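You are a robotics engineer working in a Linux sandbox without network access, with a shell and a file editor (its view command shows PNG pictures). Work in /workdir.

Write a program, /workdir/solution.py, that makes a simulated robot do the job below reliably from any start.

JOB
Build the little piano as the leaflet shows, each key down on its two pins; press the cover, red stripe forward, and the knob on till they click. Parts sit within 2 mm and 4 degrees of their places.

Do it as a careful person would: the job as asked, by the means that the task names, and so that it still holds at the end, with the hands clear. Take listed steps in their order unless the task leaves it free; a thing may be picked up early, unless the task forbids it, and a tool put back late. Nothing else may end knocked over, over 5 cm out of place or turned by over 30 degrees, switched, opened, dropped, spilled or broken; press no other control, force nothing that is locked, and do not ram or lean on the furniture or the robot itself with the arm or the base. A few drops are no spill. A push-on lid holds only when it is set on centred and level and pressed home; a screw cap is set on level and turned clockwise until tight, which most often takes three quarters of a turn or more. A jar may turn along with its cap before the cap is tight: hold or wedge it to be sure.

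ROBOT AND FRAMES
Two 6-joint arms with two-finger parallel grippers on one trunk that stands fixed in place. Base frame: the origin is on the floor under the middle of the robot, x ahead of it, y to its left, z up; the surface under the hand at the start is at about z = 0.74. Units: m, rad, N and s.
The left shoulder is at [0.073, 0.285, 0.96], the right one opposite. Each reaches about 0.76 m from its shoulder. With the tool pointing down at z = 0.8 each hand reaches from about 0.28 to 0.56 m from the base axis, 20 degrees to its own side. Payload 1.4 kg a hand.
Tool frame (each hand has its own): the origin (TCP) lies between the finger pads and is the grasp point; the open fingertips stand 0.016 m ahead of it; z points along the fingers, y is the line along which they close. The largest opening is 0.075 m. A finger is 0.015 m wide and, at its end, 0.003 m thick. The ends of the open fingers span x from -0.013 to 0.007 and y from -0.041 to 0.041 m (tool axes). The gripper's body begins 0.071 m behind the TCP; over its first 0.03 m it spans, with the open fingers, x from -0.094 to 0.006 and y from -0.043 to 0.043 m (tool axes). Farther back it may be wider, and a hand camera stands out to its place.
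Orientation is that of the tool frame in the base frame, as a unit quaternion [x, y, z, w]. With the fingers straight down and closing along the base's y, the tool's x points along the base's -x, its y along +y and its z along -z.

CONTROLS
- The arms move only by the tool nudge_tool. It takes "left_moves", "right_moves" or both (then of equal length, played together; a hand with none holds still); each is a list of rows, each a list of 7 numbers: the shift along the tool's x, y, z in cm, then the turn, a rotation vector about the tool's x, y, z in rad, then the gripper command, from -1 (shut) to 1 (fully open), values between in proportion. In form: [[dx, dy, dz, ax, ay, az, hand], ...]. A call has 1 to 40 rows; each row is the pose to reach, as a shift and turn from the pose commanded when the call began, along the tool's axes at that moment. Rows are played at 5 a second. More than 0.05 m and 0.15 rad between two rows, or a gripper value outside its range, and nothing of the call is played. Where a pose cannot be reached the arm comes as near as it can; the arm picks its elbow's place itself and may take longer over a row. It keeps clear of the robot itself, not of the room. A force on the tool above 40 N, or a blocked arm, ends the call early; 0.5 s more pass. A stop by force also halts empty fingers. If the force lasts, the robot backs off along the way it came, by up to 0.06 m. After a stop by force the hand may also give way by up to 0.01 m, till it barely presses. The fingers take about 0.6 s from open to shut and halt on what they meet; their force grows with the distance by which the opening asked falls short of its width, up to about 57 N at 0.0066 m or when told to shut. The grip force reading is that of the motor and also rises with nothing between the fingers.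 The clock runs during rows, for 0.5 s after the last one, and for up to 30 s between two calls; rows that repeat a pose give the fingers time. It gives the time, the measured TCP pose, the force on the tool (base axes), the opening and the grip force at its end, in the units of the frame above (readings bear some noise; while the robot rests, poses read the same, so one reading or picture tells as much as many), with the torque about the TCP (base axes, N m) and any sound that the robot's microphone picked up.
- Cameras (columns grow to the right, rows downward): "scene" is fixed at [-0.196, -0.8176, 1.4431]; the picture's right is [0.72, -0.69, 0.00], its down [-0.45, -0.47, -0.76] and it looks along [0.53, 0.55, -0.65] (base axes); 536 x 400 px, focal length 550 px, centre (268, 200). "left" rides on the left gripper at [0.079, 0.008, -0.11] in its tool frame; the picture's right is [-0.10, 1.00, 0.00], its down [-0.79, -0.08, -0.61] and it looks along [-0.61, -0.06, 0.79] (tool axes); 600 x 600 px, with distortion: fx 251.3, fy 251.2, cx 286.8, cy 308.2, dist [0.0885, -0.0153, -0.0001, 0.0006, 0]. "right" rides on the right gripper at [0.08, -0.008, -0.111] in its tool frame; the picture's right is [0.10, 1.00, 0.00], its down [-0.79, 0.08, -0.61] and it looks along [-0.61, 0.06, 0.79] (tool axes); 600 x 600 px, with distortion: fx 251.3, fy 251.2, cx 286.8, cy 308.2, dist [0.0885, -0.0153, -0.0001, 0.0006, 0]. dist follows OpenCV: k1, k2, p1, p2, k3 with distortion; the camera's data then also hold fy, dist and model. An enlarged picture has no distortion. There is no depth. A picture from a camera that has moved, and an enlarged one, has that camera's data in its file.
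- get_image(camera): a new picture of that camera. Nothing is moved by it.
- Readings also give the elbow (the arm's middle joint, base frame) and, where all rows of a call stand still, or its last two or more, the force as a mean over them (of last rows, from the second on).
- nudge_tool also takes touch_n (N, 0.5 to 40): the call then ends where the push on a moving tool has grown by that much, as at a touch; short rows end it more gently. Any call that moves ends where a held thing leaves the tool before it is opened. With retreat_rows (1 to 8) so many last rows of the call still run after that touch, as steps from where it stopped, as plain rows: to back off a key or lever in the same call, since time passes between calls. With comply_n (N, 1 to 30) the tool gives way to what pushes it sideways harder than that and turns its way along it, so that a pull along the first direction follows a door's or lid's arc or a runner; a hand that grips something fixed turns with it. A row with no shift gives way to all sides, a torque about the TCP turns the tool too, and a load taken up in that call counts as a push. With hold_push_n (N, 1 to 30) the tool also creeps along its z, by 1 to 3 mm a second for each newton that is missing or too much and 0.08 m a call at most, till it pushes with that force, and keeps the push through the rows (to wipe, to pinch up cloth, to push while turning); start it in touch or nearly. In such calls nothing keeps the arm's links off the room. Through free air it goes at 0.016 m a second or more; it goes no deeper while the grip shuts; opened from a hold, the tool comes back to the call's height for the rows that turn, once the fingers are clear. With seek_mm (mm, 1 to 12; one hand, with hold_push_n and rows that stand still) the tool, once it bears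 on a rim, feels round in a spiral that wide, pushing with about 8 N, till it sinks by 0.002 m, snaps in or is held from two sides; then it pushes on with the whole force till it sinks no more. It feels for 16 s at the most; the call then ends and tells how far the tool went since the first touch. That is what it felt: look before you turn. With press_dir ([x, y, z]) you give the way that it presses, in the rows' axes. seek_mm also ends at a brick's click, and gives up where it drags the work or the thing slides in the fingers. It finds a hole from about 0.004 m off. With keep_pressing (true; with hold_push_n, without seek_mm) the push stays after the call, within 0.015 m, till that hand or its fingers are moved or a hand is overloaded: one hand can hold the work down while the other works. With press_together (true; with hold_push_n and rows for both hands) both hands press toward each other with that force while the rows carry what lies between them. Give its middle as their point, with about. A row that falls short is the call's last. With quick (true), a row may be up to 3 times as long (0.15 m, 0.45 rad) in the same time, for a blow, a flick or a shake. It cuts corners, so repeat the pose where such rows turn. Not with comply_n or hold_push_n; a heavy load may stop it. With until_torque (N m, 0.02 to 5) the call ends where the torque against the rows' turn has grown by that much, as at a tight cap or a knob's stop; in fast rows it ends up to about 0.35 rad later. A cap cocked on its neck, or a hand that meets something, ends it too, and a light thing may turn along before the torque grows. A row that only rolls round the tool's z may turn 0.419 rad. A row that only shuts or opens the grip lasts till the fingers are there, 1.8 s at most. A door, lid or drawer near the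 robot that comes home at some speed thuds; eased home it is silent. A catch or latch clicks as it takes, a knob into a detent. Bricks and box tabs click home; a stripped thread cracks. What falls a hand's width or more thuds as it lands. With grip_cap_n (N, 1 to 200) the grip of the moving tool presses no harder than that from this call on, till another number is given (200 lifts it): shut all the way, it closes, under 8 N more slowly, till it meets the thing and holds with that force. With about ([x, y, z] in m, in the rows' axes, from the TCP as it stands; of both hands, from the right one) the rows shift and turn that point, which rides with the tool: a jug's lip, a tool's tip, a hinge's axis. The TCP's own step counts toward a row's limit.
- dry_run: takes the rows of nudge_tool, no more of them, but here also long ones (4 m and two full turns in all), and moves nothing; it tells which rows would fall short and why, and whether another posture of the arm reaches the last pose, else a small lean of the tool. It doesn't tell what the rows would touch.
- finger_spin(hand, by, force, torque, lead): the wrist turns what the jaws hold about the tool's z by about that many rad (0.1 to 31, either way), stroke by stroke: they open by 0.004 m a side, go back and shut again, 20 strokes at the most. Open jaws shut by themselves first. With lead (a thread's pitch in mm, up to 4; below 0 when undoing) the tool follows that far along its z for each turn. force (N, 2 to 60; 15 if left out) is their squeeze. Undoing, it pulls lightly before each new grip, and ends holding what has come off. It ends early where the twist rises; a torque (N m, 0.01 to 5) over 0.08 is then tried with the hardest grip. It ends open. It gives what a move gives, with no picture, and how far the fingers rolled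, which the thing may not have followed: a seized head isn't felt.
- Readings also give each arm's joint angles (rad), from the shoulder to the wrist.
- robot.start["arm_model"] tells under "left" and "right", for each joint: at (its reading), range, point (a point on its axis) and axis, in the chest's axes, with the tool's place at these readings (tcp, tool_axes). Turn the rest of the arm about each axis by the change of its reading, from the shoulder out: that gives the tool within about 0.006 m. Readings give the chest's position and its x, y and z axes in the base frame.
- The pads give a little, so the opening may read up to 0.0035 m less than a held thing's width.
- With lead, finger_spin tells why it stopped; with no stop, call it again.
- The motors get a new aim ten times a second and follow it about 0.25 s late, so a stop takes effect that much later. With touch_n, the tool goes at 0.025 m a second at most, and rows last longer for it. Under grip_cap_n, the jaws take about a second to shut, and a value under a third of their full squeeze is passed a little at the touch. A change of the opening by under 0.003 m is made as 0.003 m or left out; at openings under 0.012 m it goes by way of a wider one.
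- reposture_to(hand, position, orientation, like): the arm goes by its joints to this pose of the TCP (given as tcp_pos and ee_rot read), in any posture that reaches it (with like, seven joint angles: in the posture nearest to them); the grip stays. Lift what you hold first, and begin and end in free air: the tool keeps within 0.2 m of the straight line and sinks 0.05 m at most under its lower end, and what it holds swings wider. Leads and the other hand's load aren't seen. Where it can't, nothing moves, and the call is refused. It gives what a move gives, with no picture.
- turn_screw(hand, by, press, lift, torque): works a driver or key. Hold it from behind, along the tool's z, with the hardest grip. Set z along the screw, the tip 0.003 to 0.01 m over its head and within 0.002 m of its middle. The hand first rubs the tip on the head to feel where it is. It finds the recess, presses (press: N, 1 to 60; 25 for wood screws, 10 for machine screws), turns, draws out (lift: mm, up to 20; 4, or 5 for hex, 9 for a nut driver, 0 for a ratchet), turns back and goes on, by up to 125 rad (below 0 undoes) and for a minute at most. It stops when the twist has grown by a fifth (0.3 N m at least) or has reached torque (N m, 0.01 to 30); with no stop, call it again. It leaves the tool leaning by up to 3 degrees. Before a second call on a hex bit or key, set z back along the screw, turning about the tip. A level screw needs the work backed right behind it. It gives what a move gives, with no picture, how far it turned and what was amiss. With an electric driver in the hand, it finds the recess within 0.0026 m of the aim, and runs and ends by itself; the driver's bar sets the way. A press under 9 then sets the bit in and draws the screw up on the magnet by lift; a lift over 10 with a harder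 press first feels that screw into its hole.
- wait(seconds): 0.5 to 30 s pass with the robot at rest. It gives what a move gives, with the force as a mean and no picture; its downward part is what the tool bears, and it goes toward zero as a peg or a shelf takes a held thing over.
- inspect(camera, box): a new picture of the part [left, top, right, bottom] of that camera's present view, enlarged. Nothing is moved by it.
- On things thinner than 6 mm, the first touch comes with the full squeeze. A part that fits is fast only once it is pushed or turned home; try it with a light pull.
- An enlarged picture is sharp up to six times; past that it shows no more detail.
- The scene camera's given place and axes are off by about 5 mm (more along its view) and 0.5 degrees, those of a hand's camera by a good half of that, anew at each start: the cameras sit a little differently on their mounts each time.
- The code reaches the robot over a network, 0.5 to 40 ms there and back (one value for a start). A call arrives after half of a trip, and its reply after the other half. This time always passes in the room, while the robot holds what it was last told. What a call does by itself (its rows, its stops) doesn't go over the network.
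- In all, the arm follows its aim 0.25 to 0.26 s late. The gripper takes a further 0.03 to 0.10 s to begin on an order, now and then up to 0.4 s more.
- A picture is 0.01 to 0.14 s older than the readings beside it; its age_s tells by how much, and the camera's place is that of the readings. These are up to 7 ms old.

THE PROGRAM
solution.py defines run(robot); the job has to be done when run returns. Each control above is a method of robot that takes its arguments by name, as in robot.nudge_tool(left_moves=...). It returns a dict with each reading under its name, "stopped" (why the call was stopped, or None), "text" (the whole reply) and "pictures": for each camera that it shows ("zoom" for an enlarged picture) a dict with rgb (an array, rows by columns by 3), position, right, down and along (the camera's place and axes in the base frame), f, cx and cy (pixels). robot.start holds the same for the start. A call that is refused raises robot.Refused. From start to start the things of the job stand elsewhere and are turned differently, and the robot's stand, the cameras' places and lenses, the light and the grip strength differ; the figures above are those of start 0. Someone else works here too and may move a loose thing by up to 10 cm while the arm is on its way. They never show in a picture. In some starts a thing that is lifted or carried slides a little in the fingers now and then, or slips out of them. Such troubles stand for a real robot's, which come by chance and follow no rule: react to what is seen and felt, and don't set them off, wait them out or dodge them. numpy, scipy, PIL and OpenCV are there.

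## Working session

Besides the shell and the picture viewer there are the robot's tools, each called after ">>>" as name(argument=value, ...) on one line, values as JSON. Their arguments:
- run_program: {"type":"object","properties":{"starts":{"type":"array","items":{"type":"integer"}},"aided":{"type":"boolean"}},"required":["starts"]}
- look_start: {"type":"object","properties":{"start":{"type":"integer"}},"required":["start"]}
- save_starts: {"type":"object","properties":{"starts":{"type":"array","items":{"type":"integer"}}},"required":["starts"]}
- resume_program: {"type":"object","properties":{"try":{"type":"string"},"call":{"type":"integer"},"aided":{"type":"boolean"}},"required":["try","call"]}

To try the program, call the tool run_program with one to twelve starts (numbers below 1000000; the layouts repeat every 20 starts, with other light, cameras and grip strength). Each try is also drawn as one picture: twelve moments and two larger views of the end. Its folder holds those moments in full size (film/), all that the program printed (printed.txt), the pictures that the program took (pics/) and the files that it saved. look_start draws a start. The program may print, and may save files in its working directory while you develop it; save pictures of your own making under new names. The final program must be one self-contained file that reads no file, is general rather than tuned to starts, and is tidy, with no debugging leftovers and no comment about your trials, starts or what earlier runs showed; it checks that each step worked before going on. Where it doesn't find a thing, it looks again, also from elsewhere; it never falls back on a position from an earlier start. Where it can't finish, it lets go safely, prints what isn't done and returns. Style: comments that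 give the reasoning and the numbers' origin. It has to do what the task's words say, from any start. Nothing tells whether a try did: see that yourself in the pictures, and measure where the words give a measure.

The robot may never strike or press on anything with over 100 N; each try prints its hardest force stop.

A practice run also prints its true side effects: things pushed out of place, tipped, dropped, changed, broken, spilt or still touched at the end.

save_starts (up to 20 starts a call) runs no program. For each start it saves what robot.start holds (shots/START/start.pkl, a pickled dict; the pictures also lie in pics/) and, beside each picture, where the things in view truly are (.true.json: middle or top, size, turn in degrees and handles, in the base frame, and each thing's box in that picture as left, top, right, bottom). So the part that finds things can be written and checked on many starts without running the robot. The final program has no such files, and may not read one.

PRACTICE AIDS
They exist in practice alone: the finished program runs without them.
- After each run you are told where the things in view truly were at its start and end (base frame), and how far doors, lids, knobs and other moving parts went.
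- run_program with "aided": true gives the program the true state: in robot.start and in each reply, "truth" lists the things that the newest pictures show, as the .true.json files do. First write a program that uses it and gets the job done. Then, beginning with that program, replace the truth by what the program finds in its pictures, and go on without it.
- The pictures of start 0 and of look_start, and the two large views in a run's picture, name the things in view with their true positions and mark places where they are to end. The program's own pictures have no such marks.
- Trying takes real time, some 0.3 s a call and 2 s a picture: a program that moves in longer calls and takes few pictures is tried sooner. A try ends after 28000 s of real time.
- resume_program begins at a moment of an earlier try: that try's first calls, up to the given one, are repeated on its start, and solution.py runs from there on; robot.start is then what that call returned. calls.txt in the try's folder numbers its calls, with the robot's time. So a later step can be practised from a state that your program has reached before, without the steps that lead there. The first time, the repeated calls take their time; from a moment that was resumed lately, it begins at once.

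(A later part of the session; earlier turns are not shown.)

>>> resume_program(try="094_start476806", call=271)

```text
start 476806: the program ran to its end; ended at 436 s after 0 calls; force stops 1, the hardest at 40 N; side effects: kbd key f is still touched; picture: runs/096_start476806/film.png
truly, at the start (base frame, m): key bed middle [0.335, 0.064, 0.765], turned -84.0 degrees; c note key middle [0.274, 0.35, 0.752], turned -4.0 degrees; sharp key middle [0.385, -0.138, 0.758], turned 73.0 degrees; d note key middle [0.482, 0.34, 0.752], turned -2.0 degrees; sharp key middle [0.363, -0.194, 0.758], turned -91.0 degrees; e note key middle [0.222, 0.352, 0.752], turned -2.0 degrees; f note key middle [0.394, 0.428, 0.753], turned -3.0 degrees; sharp key middle [0.382, -0.245, 0.758], turned -91.0 degrees; g note key middle [0.326, 0.347, 0.752], turned -3.0 degrees; sharp key middle [0.363, -0.286, 0.758], turned -92.0 degrees; a note key middle [0.43, 0.343, 0.752], turned -4.0 degrees; sharp key middle [0.363, -0.332, 0.758], turned -89.0 degrees; b note key middle [0.215, -0.22, 0.752], turned 179.0 degrees; top c note key middle [0.271, -0.272, 0.752], turned 180.0 degrees; key cover middle [0.475, -0.24, 0.754], turned -90.0 degrees; volume knob middle [0.474, 0.451, 0.753], turned 73.0 degrees
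truly, at the end (base frame, m): key bed middle [0.277, 0.044, 0.765], turned -87.0 degrees; c note key middle [0.268, 0.11, 0.767], turned -87.0 degrees; sharp key middle [0.385, -0.138, 0.758], turned 73.0 degrees; d note key middle [0.269, 0.086, 0.767], turned -87.0 degrees; sharp key middle [0.363, -0.194, 0.758], turned -91.0 degrees; e note key middle [0.27, 0.063, 0.767], turned -87.0 degrees; f note key middle [0.4, 0.422, 0.763], turned -5.0 degrees; sharp key middle [0.382, -0.245, 0.758], turned -91.0 degrees; g note key middle [0.326, 0.343, 0.752], turned -5.0 degrees; sharp key middle [0.363, -0.286, 0.758], turned -92.0 degrees; a note key middle [0.43, 0.334, 0.752], turned -6.0 degrees; sharp key middle [0.363, -0.332, 0.758], turned -89.0 degrees; b note key middle [0.215, -0.22, 0.752], turned 179.0 degrees; top c note key middle [0.271, -0.272, 0.752], turned 180.0 degrees; key cover middle [0.475, -0.24, 0.754], turned -90.0 degrees; volume knob middle [0.478, 0.441, 0.753], turned 71.0 degrees
stopped in row 10 (left hand): the force on the tool passed its limit at 40 N (the readings are from after the stop); the commanded pose is now the measured one | None
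t: 436.3
left_tcp_pos: [0.3975, 0.4816, 0.7707]
left_ee_rot: [-0.657, 0.747, -0.083, 0.059]
left_wrist_force: [0.9, 0.4, 0.0]
left_moment: [0.01, 0.03, 0.01]
left_grip_width: 0.0117
left_grip_force: 54.0
left_joint angles: [-0.644, 0.668, 0.0, 1.834, 0.504, 1.414, 0.81]
left_elbow: [0.207, 0.4101, 1.167]
right_tcp_pos: [0.2616, -0.42, 0.9815]
right_ee_rot: [0.014, 1.0, 0.018, -0.005]
right_wrist_force: [0.6, 0.1, 0.0]
right_moment: [-0.03, -0.03, 0.0]
right_grip_width: 0.075
right_grip_force: 0.1
right_joint angles: [-0.476, 0.028, 0.0, 1.792, 1.344, 1.543, -0.449]
right_elbow: [0.085, -0.3129, 1.224]
left joints allow a turn about the tool's z of: [2.967, -1.222]
chest position: [-0.0, 0.0002, 0.9599]
chest axes: [[1.0, 0.0, 0.0], [0.0, 1.0, 0.0], [0.0, 0.0, 1.0]]
stops so far: 1, the hardest at 40 N
stopped in row 10 (left hand): the force on the tool passed its limit at 40 N (the readings are from after the stop); the commanded pose is now the measured one
```

```bash
cd /workdir; cat src/i_work.py
```

```text
# ----------------------------------------------------------------------------------------
# Handling
# ----------------------------------------------------------------------------------------

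TIP = np.array([[0, 0, FINGERTIP]])
TIP_CORNERS = np.array([(x, 0, z) for x, z in ((6, 16), (-4.4, 16), (-11.7, 8.7))])
RIM_SEEN = 0.11             # contrast of a rim under a key; shadows alone stay below 0.1
PRESS = 28.                 # N; push fits need up to 30, and the arm presses a little harder than told
# The bed is dragged by a cheek: hold, width, cost, and the key that would leave no room for a finger.
HANDLES = [((-117.4, 14, 20), 44.8, 0., 0), ((101.4, 14, 20), 12.8, 1., 7)]


def squared(grasp, part):
    """The grasp once the pads have drawn the part to their middle and set it square."""
    y = part.short_axis * np.sign(part.short_axis @ grasp[:3, 1])
    z = unit(grasp[:3, 2] - y * (y @ grasp[:3, 2]))
    return pose(np.array([np.cross(y, z), y, z]).T, grasp[:3, 3] - y * (y @ grasp[:3, 3]))


def hole_errors(part, T):
    """Where each hole is, from where it belongs; T is the part's pose from its seat."""
    return apply(T, part.holes) - part.holes


class Worker(Planner):
    # -- the bed

    def track_bed(self, view, others=(), pictures=None):
        """Measures the bed from nearby; False if it is not where it was."""
        pivot = apply(inv(self.bed), view.arm.tool[:3, 3]) * [1, 1, 0] + [0, 0, KEY_LEVEL]

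        def refined(guess):
            spread = [3, 3, 2, .008, .008, .015]
            return view.fit(self.piano, guess, spread, others, WIDE[1:], pivot=pivot, pictures=pictures)

        fit = refined(self.bed)
        if fit.score < 0.7:         # from another posture it may have seemed to lie a centimetre off
            starts = [shift(x, y) for x, y in product((0, -9, 9), repeat=2)]
            rough = view.fit(self.piano, self.bed, [12, 12, 3, .01, .01, .06], others, WIDE, starts, pivot)
            fit = max(fit, refined(rough.pose), key=lambda fit: fit.score)
        log('   bed', fit.shares * 100, brief(inv(self.bed) @ fit.pose))  #D
        keep('bed', view, pictures or [view.picture], len(self.piano), self.bed, fit.pose, fit.score, view.arm.part and view.arm.part.name, view.arm.grasp)  #D
        if fit.score > FAIR:
            self.bed = fit.pose
        return fit.score > FAIR

    def bed_path(self, goal):
        """Poses that lead the bed to goal. It is turned where its corners (154 mm out) have room."""
        start, end = apply(self.bed, BED_MIDDLE), apply(goal, BED_MIDDLE)
        yaw = yaw_of(self.bed)
        angle = wrap(yaw_of(goal) - yaw)
        stops = [(*start, yaw), (*end, yaw + angle)]
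        if abs(angle) > 15 * DEG:
            y = np.concatenate([seen.outline[:, 1] for seen in self.loose])
            right, left = y[y < start[1]].max(initial=-1e3) + 180, y[y > start[1]].min(initial=1e3) - 180
            between = np.clip(end[1], right, left) if right < left else (left + right) / 2
            hub = max(end[0], self.near + 135), between, end[2]
            stops[1:1] = [(*hub, yaw), (*hub, yaw + angle)]
        path = []
        for a, b in zip(np.array(stops), np.array(stops[1:])):
            count = math.ceil(max(np.linalg.norm(b[:2] - a[:2]) / 10, abs(b[3] - a[3]) / 0.07, 1))
            path += [flat(*a + (b - a) * (i + 1) / count) @ shift(*-BED_MIDDLE) for i in range(count)]
        return path

    def best_stroke(self, path, clearance):
        """The arm and grasp that carry the bed farthest along path, with the width there and that part of path.

        The hand keeps clearance from the robot's body.
        """
        options = []
        handles = [handle for *handle, key in HANDLES if key >= len(self.piano) - 1]
        for arm, (hold, width, cost), heading, pitch in product(self.arms, handles, (90 * DEG, -90 * DEG), PITCHES[:5]):
            grasp = grasp_pose(hold, heading, pitch)
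            clear = takewhile(lambda T: arm.clearance(T @ grasp) > clearance, [self.bed] + path)
            strains = list(takewhile(math.isfinite, (self.strain(arm, T @ grasp) for T in clear)))
            if len(strains) > 2:
                cost += (pitch / 0.3) ** 2 + np.mean(strains)
                if len(strains) <= len(path):       # a further stroke will be needed
                    cost += 12 - 8 * len(strains) / len(path)
                options.append((cost, arm, grasp, width, path[:len(strains) - 1]))
        return min(options, key=lambda option: option[0])[1:] if options else None

    def drag_bed(self, arm, grasp, width, path):
        """One stroke along path. The bed slides on its feet."""
        log('stroke', arm.side, width, brief(grasp), len(path), len(path))  #D
        self.go(arm, shift(z=HOVER) @ self.bed @ grasp)
        arm.jaws(width + 18)
        before = self.bed
        if not self.track_bed(View(arm)) or np.linalg.norm(untwist(inv(before) @ self.bed)[:3]) > 15:
            return
        arm.settle(shift(z=20) @ self.bed @ grasp, TIP, (3, 4), 3)
        arm.glide(self.bed @ grasp, 4.)
        arm.jaws(0)
        if abs(arm.width - width + 1.5) < 4:
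            grasp = inv(self.bed) @ arm.tool
            arm.play([arm.joints(T @ grasp) for T in path + path[-1:]])
            for _ in range(3):          # the soft arm trails under the bed's friction
                if arm.halted:
                    break
                tip, aim = apply(arm.tool, TIP)[0], apply(path[-1] @ grasp, TIP)[0]
                lag, angle = np.clip(aim - tip, -15, 15)[:2], yaw_of(path[-1] @ grasp @ inv(arm.tool))
                log('   lag', lag, angle / DEG, arm.reply[arm.side + '_wrist_force'])  #D
                arm.play([arm.solve(flat(*tip[:2] + lag, 0, 0.7 * angle) @ shift(*-tip[:2]) @ arm.command)[0]] * 3)
            arm.play([arm.q] * 3)
            self.bed = path[-1]
        arm.jaws(width + 14)
        arm.glide(shift(z=30) @ arm.tool, 6.)
        self.rise(arm, CLEAR_HEIGHT)

    def place_bed(self):
        """Turns the bed to face the robot, where both arms reach it well."""
        cost, clearance = self.bed_costs(STEPS[len(self.piano) - 1:]), 15
        for _ in range(6):
            least, goal = self.best_bed_pose(cost)
            log('bed at', brief(self.bed), cost(self.bed), 'goal', brief(goal), least)  #D
            stroke = cost(self.bed) > least + 1.5 and self.best_stroke(self.bed_path(goal), clearance)
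            if not stroke:
                break
            before = self.bed
            self.drag_bed(*stroke)
            self.seek_bed()
            if np.abs(self.bed - before)[:2].max() < 8 and abs(yaw_of(inv(before) @ self.bed)) < 5 * DEG:
                clearance += 15     # the robot may not have let its hand come that close
        self.placed = apply(self.bed, BED_MIDDLE)

    # -- picking up

    def see_again(self, way):
        """Looks at the part that the hand hovers over. False if it no longer lies as it did."""
        seen, view = way.seen, View(way.arm)
        again = view.examine(seen.part, seen.pose, self.obstacles, (0, -6, 6))
        # A glossy sharp may fit only fairly well; that will do where it is found in the expected place.
        stayed = again.score > FAIR and np.linalg.norm(again.middle - seen.middle) < 5
        if again.score < GOOD and not stayed:       # from another posture it may have seemed to lie a centimetre off
            guesses = [seen.pose @ shift(*side * seen.part.short_axis) for side in (-12, 0, 12)]
            rough = max((view.fit_lying(seen.part, T, self.obstacles, (0, -10, 10)) for T in guesses),
                        key=lambda tried: tried.score)
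            again = view.examine(seen.part, rough.pose, self.obstacles, (0, -6, 6))
        log('   again', again.score, again.lead, brief(inv(seen.pose) @ again.pose), again.pose[2, 3])  #D
        if again.score < GOOD and not stayed:
            seen.views = 0
            return False
        same_way = seen.part.round or again.pose[:3, 1] @ seen.pose[:3, 1] > 0
        if not same_way and again.lead < seen.lead / 2:
            again.pose, same_way = reversed_pose(seen.part, again.pose), True
        seen.pose, seen.lead = again.pose, max(seen.lead, again.lead)
        if seen.part not in PUSH_FITS:
            seen.rim = view.rim_contrast(seen.part, seen.pose)
            log('   rim', seen.rim)  #D
        return same_way

    def see_closer(self, way):
        """A last look from just above the part, which takes out what the arm erred on its way down."""
        seen, part, view = way.seen, way.seen.part, View(way.arm)
        pictures = [view.close_up(apply(seen.pose, part.shape.corners))]
        starts = view.likely_slips(pictures[0], seen.pose, part.middle, 0.01)[:1] if part is SHARP else [np.eye(4)]
        spread = np.r_[1.5 + 2.5 * part.long_axis[:2], 1.5, .005, .005, 1e-3 if part.round else .01]
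        reaches = WIDE[1:] if part in WHITES else NARROW
        fit = view.fit(part.body, seen.pose, spread, self.obstacles, reaches, starts, part.middle, pictures)
        log('   closer', fit.score, brief(inv(seen.pose) @ fit.pose))  #D
        keep('closer', view, pictures, seen.part.name, seen.pose, fit.pose, fit.score)  #D
        if fit.score > FAIR:
            seen.pose = fit.pose
        return fit.shares.max() > FAIR      # its sides are still where they were

    def let_go(self, arm, room):
        """Opens the fingers by room and lifts them off the part."""
        arm.part = None
        arm.jaws(arm.gripped + 2 + room)        # the pads have given by about 2 mm
        arm.glide(shift(z=30) @ arm.tool, 4.)

    def pick(self, way):
        """Picks a part up; False if that failed."""
        arm, seen, part = way.arm, way.seen, way.seen.part
        room = np.clip(self.finger_room(seen) - 6, 7, 20)       # a finger is up to 6 mm thick there
        log('pick', part.name, way.note, 'room', room)  #D
        self.go(arm, shift(z=HOVER) @ way.pick)
        arm.jaws(part.width + room)
        if not self.see_again(way):
            return False
        above = shift(z=part.high[2] - part.hold[2] + 5)
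        arm.settle(above @ way.pick, TIP, (room / 6, 4), 4)
        if not self.see_closer(way):
            return False
        if seen.rim > RIM_SEEN and seen.prised < RIM / 3:
            self.prise(way, seen.pose)
            return False
        for tolerance in (1.8, 2.3, math.inf):
            arm.glide(way.pick, 3.)
            log('   at pick', (apply(arm.tool, TIP) - apply(way.pick, TIP))[0])  #D
            if arm.halted:
                seen.refused = arm.clearance(way.pick)
                arm.glide(shift(z=30) @ arm.tool, 4.)
                return False
            if abs((apply(arm.tool, TIP) - apply(way.pick, TIP))[0, 2]) < tolerance:
                break
            arm.glide(above @ way.pick, 4.)
            arm.settle(above @ way.pick, TIP, (room / 6, 2), 3)
        grasp = squared(inv(way.pick @ inv(way.approach)) @ arm.tool, part)
        if way.slant:
            arm.jaws(part.width + 0.5)      # tips the part square to the pads before they press hard
        arm.take(part, grasp)
        log('   width', arm.width, brief(grasp))  #D
        if not -5 < arm.width - part.width < 2.5:
            self.let_go(arm, room)
            self.lose(seen)
            return False
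        gripped = arm.tool
        arm.glide(shift(z=25) @ gripped, 4.)
        if self.tray_hangs(way):
            arm.glide(gripped, 4.)
            self.let_go(arm, room)
            self.prise(way, gripped @ inv(grasp))
            return False
        self.loose.remove(seen)
        return True

    def tray_hangs(self, way):
        """Whether a rim that ran under the key's rear hole is still there now that the key is lifted."""
        arm, seen = way.arm, way.seen
        if seen.rim < RIM_SEEN or seen.prised > 5:
            return False
        steps = View(arm).rim_steps(seen.part, arm.tool @ inv(arm.grasp), 55)
        log('   hangs', seen.rim, np.linalg.norm(steps, axis=2).max(1) * 100)  #D
        return np.linalg.norm(steps, axis=2).max() > 0.6 * seen.rim

    def prise(self, way, T):
        """Works a key at T up off the rim that is wedged in its rear hole.

        The fingertips stand on the rim and grip it there. Rolled about one of them, it comes up
        by about 3 mm, and the tray feels no pull.
        """
        arm, part = way.arm, way.seen.part

        def rolled(tool, side, angle):
            pivot = pose(T[:3, :3], apply(tool, TIP)[0]) @ shift(side * (part.width / 2 + 3))
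            return pivot @ turn(y=side * angle) @ inv(pivot) @ tool

        def room(option):
            return min(0.7, *(arm.margin(rolled(*option, angle)) for angle in (0, 0.6)))

        tools = [T @ grasp_pose((0, REAR_PIN, RIM), 90 * DEG, pitch) for pitch in PITCHES[:3]]
        tool, side = max(product(tools, (-1, 1)), key=room)
        log('   prise', brief(inv(T) @ tool), side, [round(arm.margin(rolled(tool, side, a)), 2) for a in (0, 0.6)])  #D
        arm.settle(shift(z=17) @ tool, TIP, (1.5, 3), 3)
        arm.glide(shift(z=-7) @ tool, 3.)
        arm.take(part, inv(T) @ arm.tool)
        tool = arm.tool
        log('   on rim', apply(inv(T) @ tool, TIP), arm.width)  #D
        lead = np.zeros(2)          # against the soft arm's drift, which would drag the tray
        for angle, height in ((0.2, -4), (0.4, -4), (0.6, -4), (0.6, 6), (0.4, 6), (0.2, 6), (0, 6), (0, 4)):
            goal = rolled(tool, side, angle)
            arm.glide(shift(*lead, height) @ goal)
            lead += 0.5 * (apply(goal, TIP) - apply(arm.tool, TIP))[0, :2]
        self.let_go(arm, 9)
        way.seen.prised += 1

    def fit_held(self, view, pictures):
        """Measures how the part sits in the fingers. It can slide along them and swing between them."""
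        arm, part = view.arm, view.arm.part
        guess, pivot = arm.tool @ inv(arm.grasp), apply(arm.grasp, (0, 0, 10))
        along, across = part.long_axis, part.short_axis

        def spread(slide, sink, swing):
            return np.r_[0.6 + slide * along + (0, 0, sink), 0.01 + swing * across[:2], 1e-3 if part.round else 0.01]

        if part is SHARP:
            fits = [view.fit(part.body, guess, spread(6, 1, 0.05), (), (3, 2, 2), [start], pivot, pictures[1:])
                    for start in view.likely_slips(pictures[1], guess, pivot, 0.45)[:4]]
            fit = max(fits, key=lambda fit: fit.support.prod())
        else:
            fit = view.fit(part.body, guess, spread(1.5, 0.5, 0.007), self.obstacles, WIDE[1:],
                           pivot=pivot, pictures=pictures)
            log('   held', fit.shares * 100, fit.support, brief(inv(guess) @ fit.pose))  #D
            if fit.score < 0.65:
                starts = [shift(*pivot) @ turn(*angle * across) @ shift(*slide * along - pivot)
                          for angle in (0, 0.1, -0.1, 0.2, -0.2, 0.35, -0.35) for slide in (0, 6, -6)]
                moved = view.fit(part.body, guess, spread(8, 3, 0.2), self.obstacles, WIDE[1:], starts, pivot, pictures)
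                fit = moved if moved.shares.sum() > fit.shares.sum() + 0.25 else fit      # chance gains less
        log('   hold', fit.shares * 100, fit.support, brief(inv(guess) @ fit.pose))  #D
        keep('held', view, pictures, part.name, guess, fit.pose, fit.score)  #D
        if fit.score > FAIR:
            arm.grasp = inv(fit.pose) @ arm.tool
        return fit.score > FAIR

    def set_down(self, arm, spot, slack=7.):
        """Lays the held part down on spot. False if something is seen there, or met more than slack above it."""
        T = spot.pose @ arm.grasp
        log('set down', brief(spot.pose))  #D
        self.go(arm, shift(z=HOVER) @ T)
        clutter = View(arm).clutter(spot)
        log('   clutter', len(clutter))  #D
        if len(clutter) > 15:
            self.clutter += clutter
            return False
        arm.settle(shift(z=20) @ T, TIP, (3, 4), 2)
        arm.glide(shift(z=-1) @ T)
        if arm.tool[2, 3] > T[2, 3] + slack:
            self.clutter.append(spot.middle[:2])
            self.rise(arm, CLEAR_HEIGHT)
            return False
        lying = arm.tool @ inv(arm.grasp)
        spot.pose, spot.views = flat(*lying[:2, 3], spot.pose[2, 3], yaw_of(lying)), 2
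        self.loose.append(spot)
        self.let_go(arm, 12)
        return True

    def put_aside(self, arm):
        """Lays the held part down on the nearest free spot within reach."""
        held = Sighting(arm.part, arm.tool @ inv(arm.grasp), 1.)
        relief, hand = self.relief(), hand_points(arm.width + 14)

        def cost(spot):
            T = spot.pose @ arm.grasp
            in_the_way = max(0., -relief.gaps(apply(T, hand), True).min()) + 1.5 * (spot.pose[2, 3] < LEVEL)
            return self.strain(arm, T) + 0.002 * np.linalg.norm(spot.middle - held.middle) + in_the_way

        for n in range(7):
            spot = min(self.spots(held, behind=True), key=cost, default=None)
            if not spot or cost(spot) > 12:
                self.clutter = []       # some of it may be false alarms, and each spot is looked at anyway
            elif self.set_down(arm, spot, min(7 + 4 * n, 15)):      # a part that keeps touching early hangs low
                return spot
        raise Stuck("there is no room to lay the %s down" % arm.part.name)

    # -- putting in

    def over(self, arm, seat, height):
        """The tool's pose that holds its part height above seat."""
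        return self.bed @ seat @ shift(z=height) @ arm.grasp

    def within_reach(self, arm, seat):
        """Whether the held part can be put in. Leaning by over 35 degrees, the hand would meet the piano."""
        poses = [self.over(arm, seat, height) for height in (0, 40)]
        return min(map(arm.margin, poses)) > 0 and -poses[0][2, 2] > math.cos(35 * DEG)

    def hover(self, arm, seat):
        """Where the held part is looked at. A sharp shows best against the white of E and F."""
        height = HOVER - 10
        if arm.part is SHARP:
            eye = apply(arm.grasp, arm.mount[:3, 3])
            front = SHARP.low[1] + (SHARP.low[1] - eye[1]) * (height - KEY_HEIGHT) / eye[2]
            T = self.over(arm, shift(-PITCH, -54 - front, KEY_LEVEL), height)
            if arm.margin(T) > 0:
                return T
        return self.over(arm, seat, height)

    def measure(self, arm, seat, refit=True):
        """The held part's hole errors, with it and the bed seen in the same pictures.

        None if either is not seen.
        """
        view, corners = View(arm), arm.part.shape.corners
        pictures = [view.picture, view.close_up(apply(arm.tool @ inv(arm.grasp), corners[corners[:, 1] > -45]))]
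        if not self.track_bed(view, arm.load, pictures):
            self.rise(arm, CLEAR_HEIGHT)
            self.seek_bed()
            return None
        if refit and not self.fit_held(view, pictures):
            return None
        errors = hole_errors(arm.part, inv(self.bed @ seat) @ arm.tool @ inv(arm.grasp))
        log('  holes', errors.ravel())  #D
        return errors

    def line_up(self, arm, seat):
        """Brings the holes right over their pins, whose points catch within about 1.5 mm."""
        part = arm.part
        height = part.pins.max() + 4
        for n in range(8):
            if not self.within_reach(arm, seat):
                return False
            arm.settle(self.over(arm, seat, height), apply(inv(arm.grasp), part.holes), (0.5 if n else 2.5, 1.5), 4)
            errors = None if arm.halted else self.measure(arm, seat, part is not SHARP)
            if errors is None:
                return False
            aside, above = np.linalg.norm(errors[:, :2], axis=1).max(), np.abs(errors[:, 2] - height).max()
            if aside < 0.7 + 0.07 * n and above < 2.5:
                return True
        return False

    def lower(self, arm, seat):
        """Slides the part down its pins as far as the fingers have room. True if it is on all of them."""
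        part = arm.part
        height = max(0., part.beside + 0.7 - seat[2, 3] - apply(arm.grasp, TIP_CORNERS)[:, 2].min())
        arm.glide(self.over(arm, seat, height))
        log('   glide', height, hole_errors(part, inv(self.bed @ seat) @ arm.tool @ inv(arm.grasp)).ravel(), arm.reply[arm.side + '_wrist_force'])  #D
        errors = self.measure(arm, seat, part is not SHARP)
        if part in PUSH_FITS and errors is not None and errors[:, 2].max() > height + 4.5:
            arm.press(12., seek_mm=4)       # their holes are tight, so it feels round for them
            log('   sought', arm.clicks)  #D
            if arm.clicks:
                return True
            errors = self.measure(arm, seat)
        if errors is None:
            return False
        # A pin that is not yet well inside its hole has to be right under it.
        allowed = np.where(errors[:, 2] < part.pins - 3, 2.5, 1.5)
        return (errors[:, 2] < height + 4.5).all() and (np.linalg.norm(errors[:, :2], axis=1) < allowed).all()

    def insert(self, arm, seat):
        """Brings the held part onto its pins. If it catches, it is tried again a little to the side."""
        for dx, dy in ((0, 0), (0, 0), (0, 1.2), (0, -1.2), (0.8, 0), (-0.8, 0)):
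            aim = seat @ shift(dx, dy)
            if arm.halted or not self.within_reach(arm, seat):
                return False
            self.go(arm, self.hover(arm, seat))
            if self.measure(arm, seat) is not None and self.line_up(arm, aim):
                if self.lower(arm, aim):
                    return True
                arm.glide(shift(z=25) @ arm.tool, 3.)
        return False

    # -- making sure

    def feel(self, arm, part, seat, grasp, point, force=0.):
        """How high a point of a part's top stands above its place, felt with shut fingertips.

        They are aimed 6 mm too low, which makes some 4 N; with force they then press that hard.
        """
        T = self.bed @ seat @ pose(grasp[:3, :3], (*point[:2], part.high[2])) @ shift(z=-FINGERTIP)
        arm.jaws(0)
        if np.linalg.norm((apply(arm.tool, TIP) - apply(T, TIP))[0, :2]) > 4:
            self.go(arm, shift(z=35) @ T)
            arm.settle(shift(z=20) @ T, TIP, (2, 3), 3)
        lowest = apply(T, TIP_CORNERS)[:, 2].min() - apply(T, TIP)[0, 2]
        arm.glide(shift(z=-6 - lowest) @ T, 3.)
        if force:
            arm.press(force)
        height = apply(inv(self.bed @ seat) @ arm.tool, TIP_CORNERS)[:, 2].min() - part.high[2]
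        log('  felt', height, arm.clicks, arm.reply[arm.side + '_wrist_force'])  #D
        arm.glide(shift(z=25) @ arm.tool, 6.)
        return height

    def seat_part(self, arm, seat):
        """Lets go of the part that is on its pins and sees it home.

        None if it is home, else how high it has stayed above its seat.
        """
        part, grasp = arm.part, arm.grasp
        if part not in PUSH_FITS:
            self.let_go(arm, 7)
            height = self.feel(arm, part, seat, grasp, (0, apply(grasp, TIP)[0, 1]))
            return None if abs(height) < 2.5 else height        # on a pin's point it stands 5 mm or more higher
        if not arm.clicks:
            arm.press(PRESS)
        log('  pressed', arm.clicks, hole_errors(part, inv(self.bed @ seat) @ arm.tool @ inv(grasp)).ravel())  #D
        self.let_go(arm, 7)
        for point in [*part.holes * 0.8, part.hold]:
            if not arm.clicks:
                height = self.feel(arm, part, seat, grasp, point, PRESS + 2)
        return None if arm.clicks or height < 1.5 else height

    def take_back(self, arm, part, grasp, T):
        """Grips a part that has stayed on top of its pins, at about T, and lifts it off."""
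        arm.jaws(part.width + 9)
        arm.settle(shift(z=25) @ T @ grasp, TIP, (1.5, 3), 3)
        arm.glide(T @ grasp, 3.)
        if not arm.take(part, squared(inv(T) @ arm.tool, part)):
            arm.part, arm.gripped = part, part.width
            raise Slipped
        arm.glide(shift(z=30) @ arm.tool, 3.)

    def put_in(self, arm, seat):
        """Puts the held part in its seat; failing that, it is laid aside."""
        part, arm.clicks = arm.part, 0
        for _ in range(3):
            if not self.insert(arm, seat):
                break
            grasp = arm.grasp
            height = self.seat_part(arm, seat)
            if height is None:
                return True
            self.take_back(arm, part, grasp, self.bed @ seat @ shift(z=max(height, 0)))
        self.put_aside(arm)
        return False

    def fetch(self, part, seat):
        """One try at bringing a part to its seat, if need be by way of a new grasp; True if it is home."""
        if np.linalg.norm(apply(self.bed, BED_MIDDLE) - self.placed) > 30:      # at first, or once it has been moved
            self.place_bed()
        target, spot = self.bed @ seat, None
        way = min((self.best_way(self.ways_to_pick(seen), target) for seen in self.sightings(part)),
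                  key=lambda option: option[0])[1]
        if way is None:
            way, spot = self.best_detour(self.sightings(part)[0], target)
        if way is None and not self.clutter:
            raise Stuck("the %s cannot be brought to its place" % part.name)
        if way is None:
            self.clutter = []           # the spots that were given up get a second look
        if way is None or not self.pick(way):
            return False
        if not spot:
            return self.put_in(way.arm, seat)
        if not self.set_down(way.arm, spot):
            self.put_aside(way.arm)
        return False
```

```bash
cd /workdir; cat > solution.py <<'EOF'
def run(robot):
    robot.get_image(camera="left")
    robot.get_image(camera="scene")
    robot.inspect(camera="scene", box=[60, 60, 220, 200])
EOF
ls runs/096_start476806/film
```

```text
00_0s.png
01_29s.png
02_49s.png
03_77s.png
04_95s.png
05_123s.png
06_149s.png
07_192s.png
08_232s.png
09_294s.png
10_351s.png
11_436s.png
```

>>> resume_program(try="094_start476806", call=271)

```text
start 476806: the program ran to its end; ended at 436 s after 3 calls; force stops 1, the hardest at 40 N; side effects: kbd key f is still touched; picture: runs/097_start476806/film.png
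truly, at the start (base frame, m): key bed middle [0.335, 0.064, 0.765], turned -84.0 degrees; c note key middle [0.274, 0.35, 0.752], turned -4.0 degrees; sharp key middle [0.385, -0.138, 0.758], turned 73.0 degrees; d note key middle [0.482, 0.34, 0.752], turned -2.0 degrees; sharp key middle [0.363, -0.194, 0.758], turned -91.0 degrees; e note key middle [0.222, 0.352, 0.752], turned -2.0 degrees; f note key middle [0.394, 0.428, 0.753], turned -3.0 degrees; sharp key middle [0.382, -0.245, 0.758], turned -91.0 degrees; g note key middle [0.326, 0.347, 0.752], turned -3.0 degrees; sharp key middle [0.363, -0.286, 0.758], turned -92.0 degrees; a note key middle [0.43, 0.343, 0.752], turned -4.0 degrees; sharp key middle [0.363, -0.332, 0.758], turned -89.0 degrees; b note key middle [0.215, -0.22, 0.752], turned 179.0 degrees; top c note key middle [0.271, -0.272, 0.752], turned 180.0 degrees; key cover middle [0.475, -0.24, 0.754], turned -90.0 degrees; volume knob middle [0.474, 0.451, 0.753], turned 73.0 degrees
truly, at the end (base frame, m): key bed middle [0.277, 0.044, 0.765], turned -87.0 degrees; c note key middle [0.268, 0.11, 0.767], turned -87.0 degrees; sharp key middle [0.385, -0.138, 0.758], turned 73.0 degrees; d note key middle [0.269, 0.086, 0.767], turned -87.0 degrees; sharp key middle [0.363, -0.194, 0.758], turned -91.0 degrees; e note key middle [0.27, 0.063, 0.767], turned -87.0 degrees; f note key middle [0.4, 0.422, 0.763], turned -5.0 degrees; sharp key middle [0.382, -0.245, 0.758], turned -91.0 degrees; g note key middle [0.326, 0.343, 0.752], turned -5.0 degrees; sharp key middle [0.363, -0.286, 0.758], turned -92.0 degrees; a note key middle [0.43, 0.334, 0.752], turned -6.0 degrees; sharp key middle [0.363, -0.332, 0.758], turned -89.0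 degrees; b note key middle [0.215, -0.22, 0.752], turned 179.0 degrees; top c note key middle [0.271, -0.272, 0.752], turned 180.0 degrees; key cover middle [0.475, -0.24, 0.754], turned -90.0 degrees; volume knob middle [0.478, 0.441, 0.753], turned 71.0 degrees
```

```bash
cd /workdir; ls runs/097_start476806/pics; python3 - <<'EOF'
from PIL import Image
import glob
fs=sorted(glob.glob('runs/097_start476806/pics/*.png'))
print(fs)
ims=[Image.open(f).convert('RGB') for f in fs[-3:]]
W=sum(i.width for i in ims);H=max(i.height for i in ims)
o=Image.new('RGB',(W,H));x=0
for i in ims:o.paste(i,(x,0));x+=i.width
o.save('view/p097.png')
EOF
```

```text
312_left.json
312_left.png
313_scene.json
313_scene.png
314_zoom.json
314_zoom.png
['runs/097_start476806/pics/312_left.png', 'runs/097_start476806/pics/313_scene.png', 'runs/097_start476806/pics/314_zoom.png']
```

View /workdir/view/p097.png

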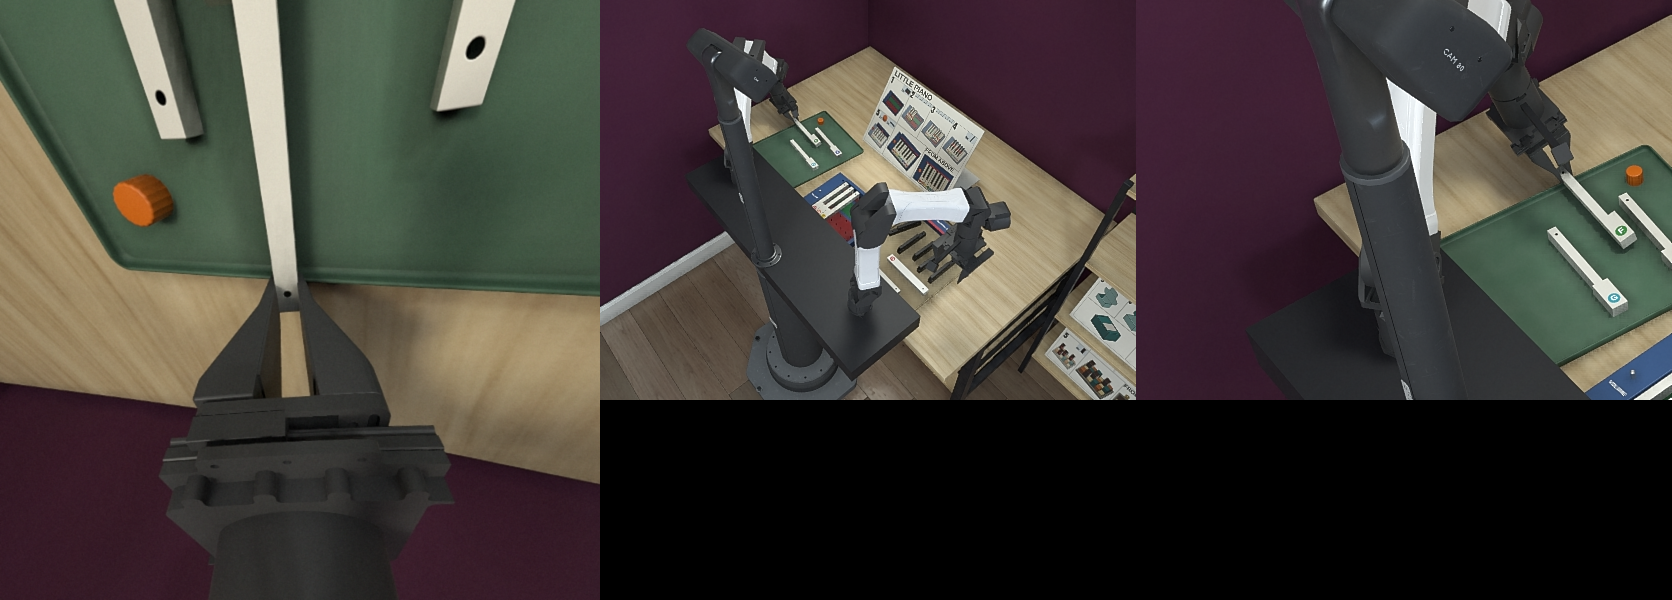

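```bash
cd /workdir; cp /tmp/final_094.py solution.py; md5sum solution.py runs/094_start410120/solution.py
```

```text
fc7c599a9600892520d509f60b8f8ae1  solution.py
fc7c599a9600892520d509f60b8f8ae1  runs/094_start410120/solution.py
```

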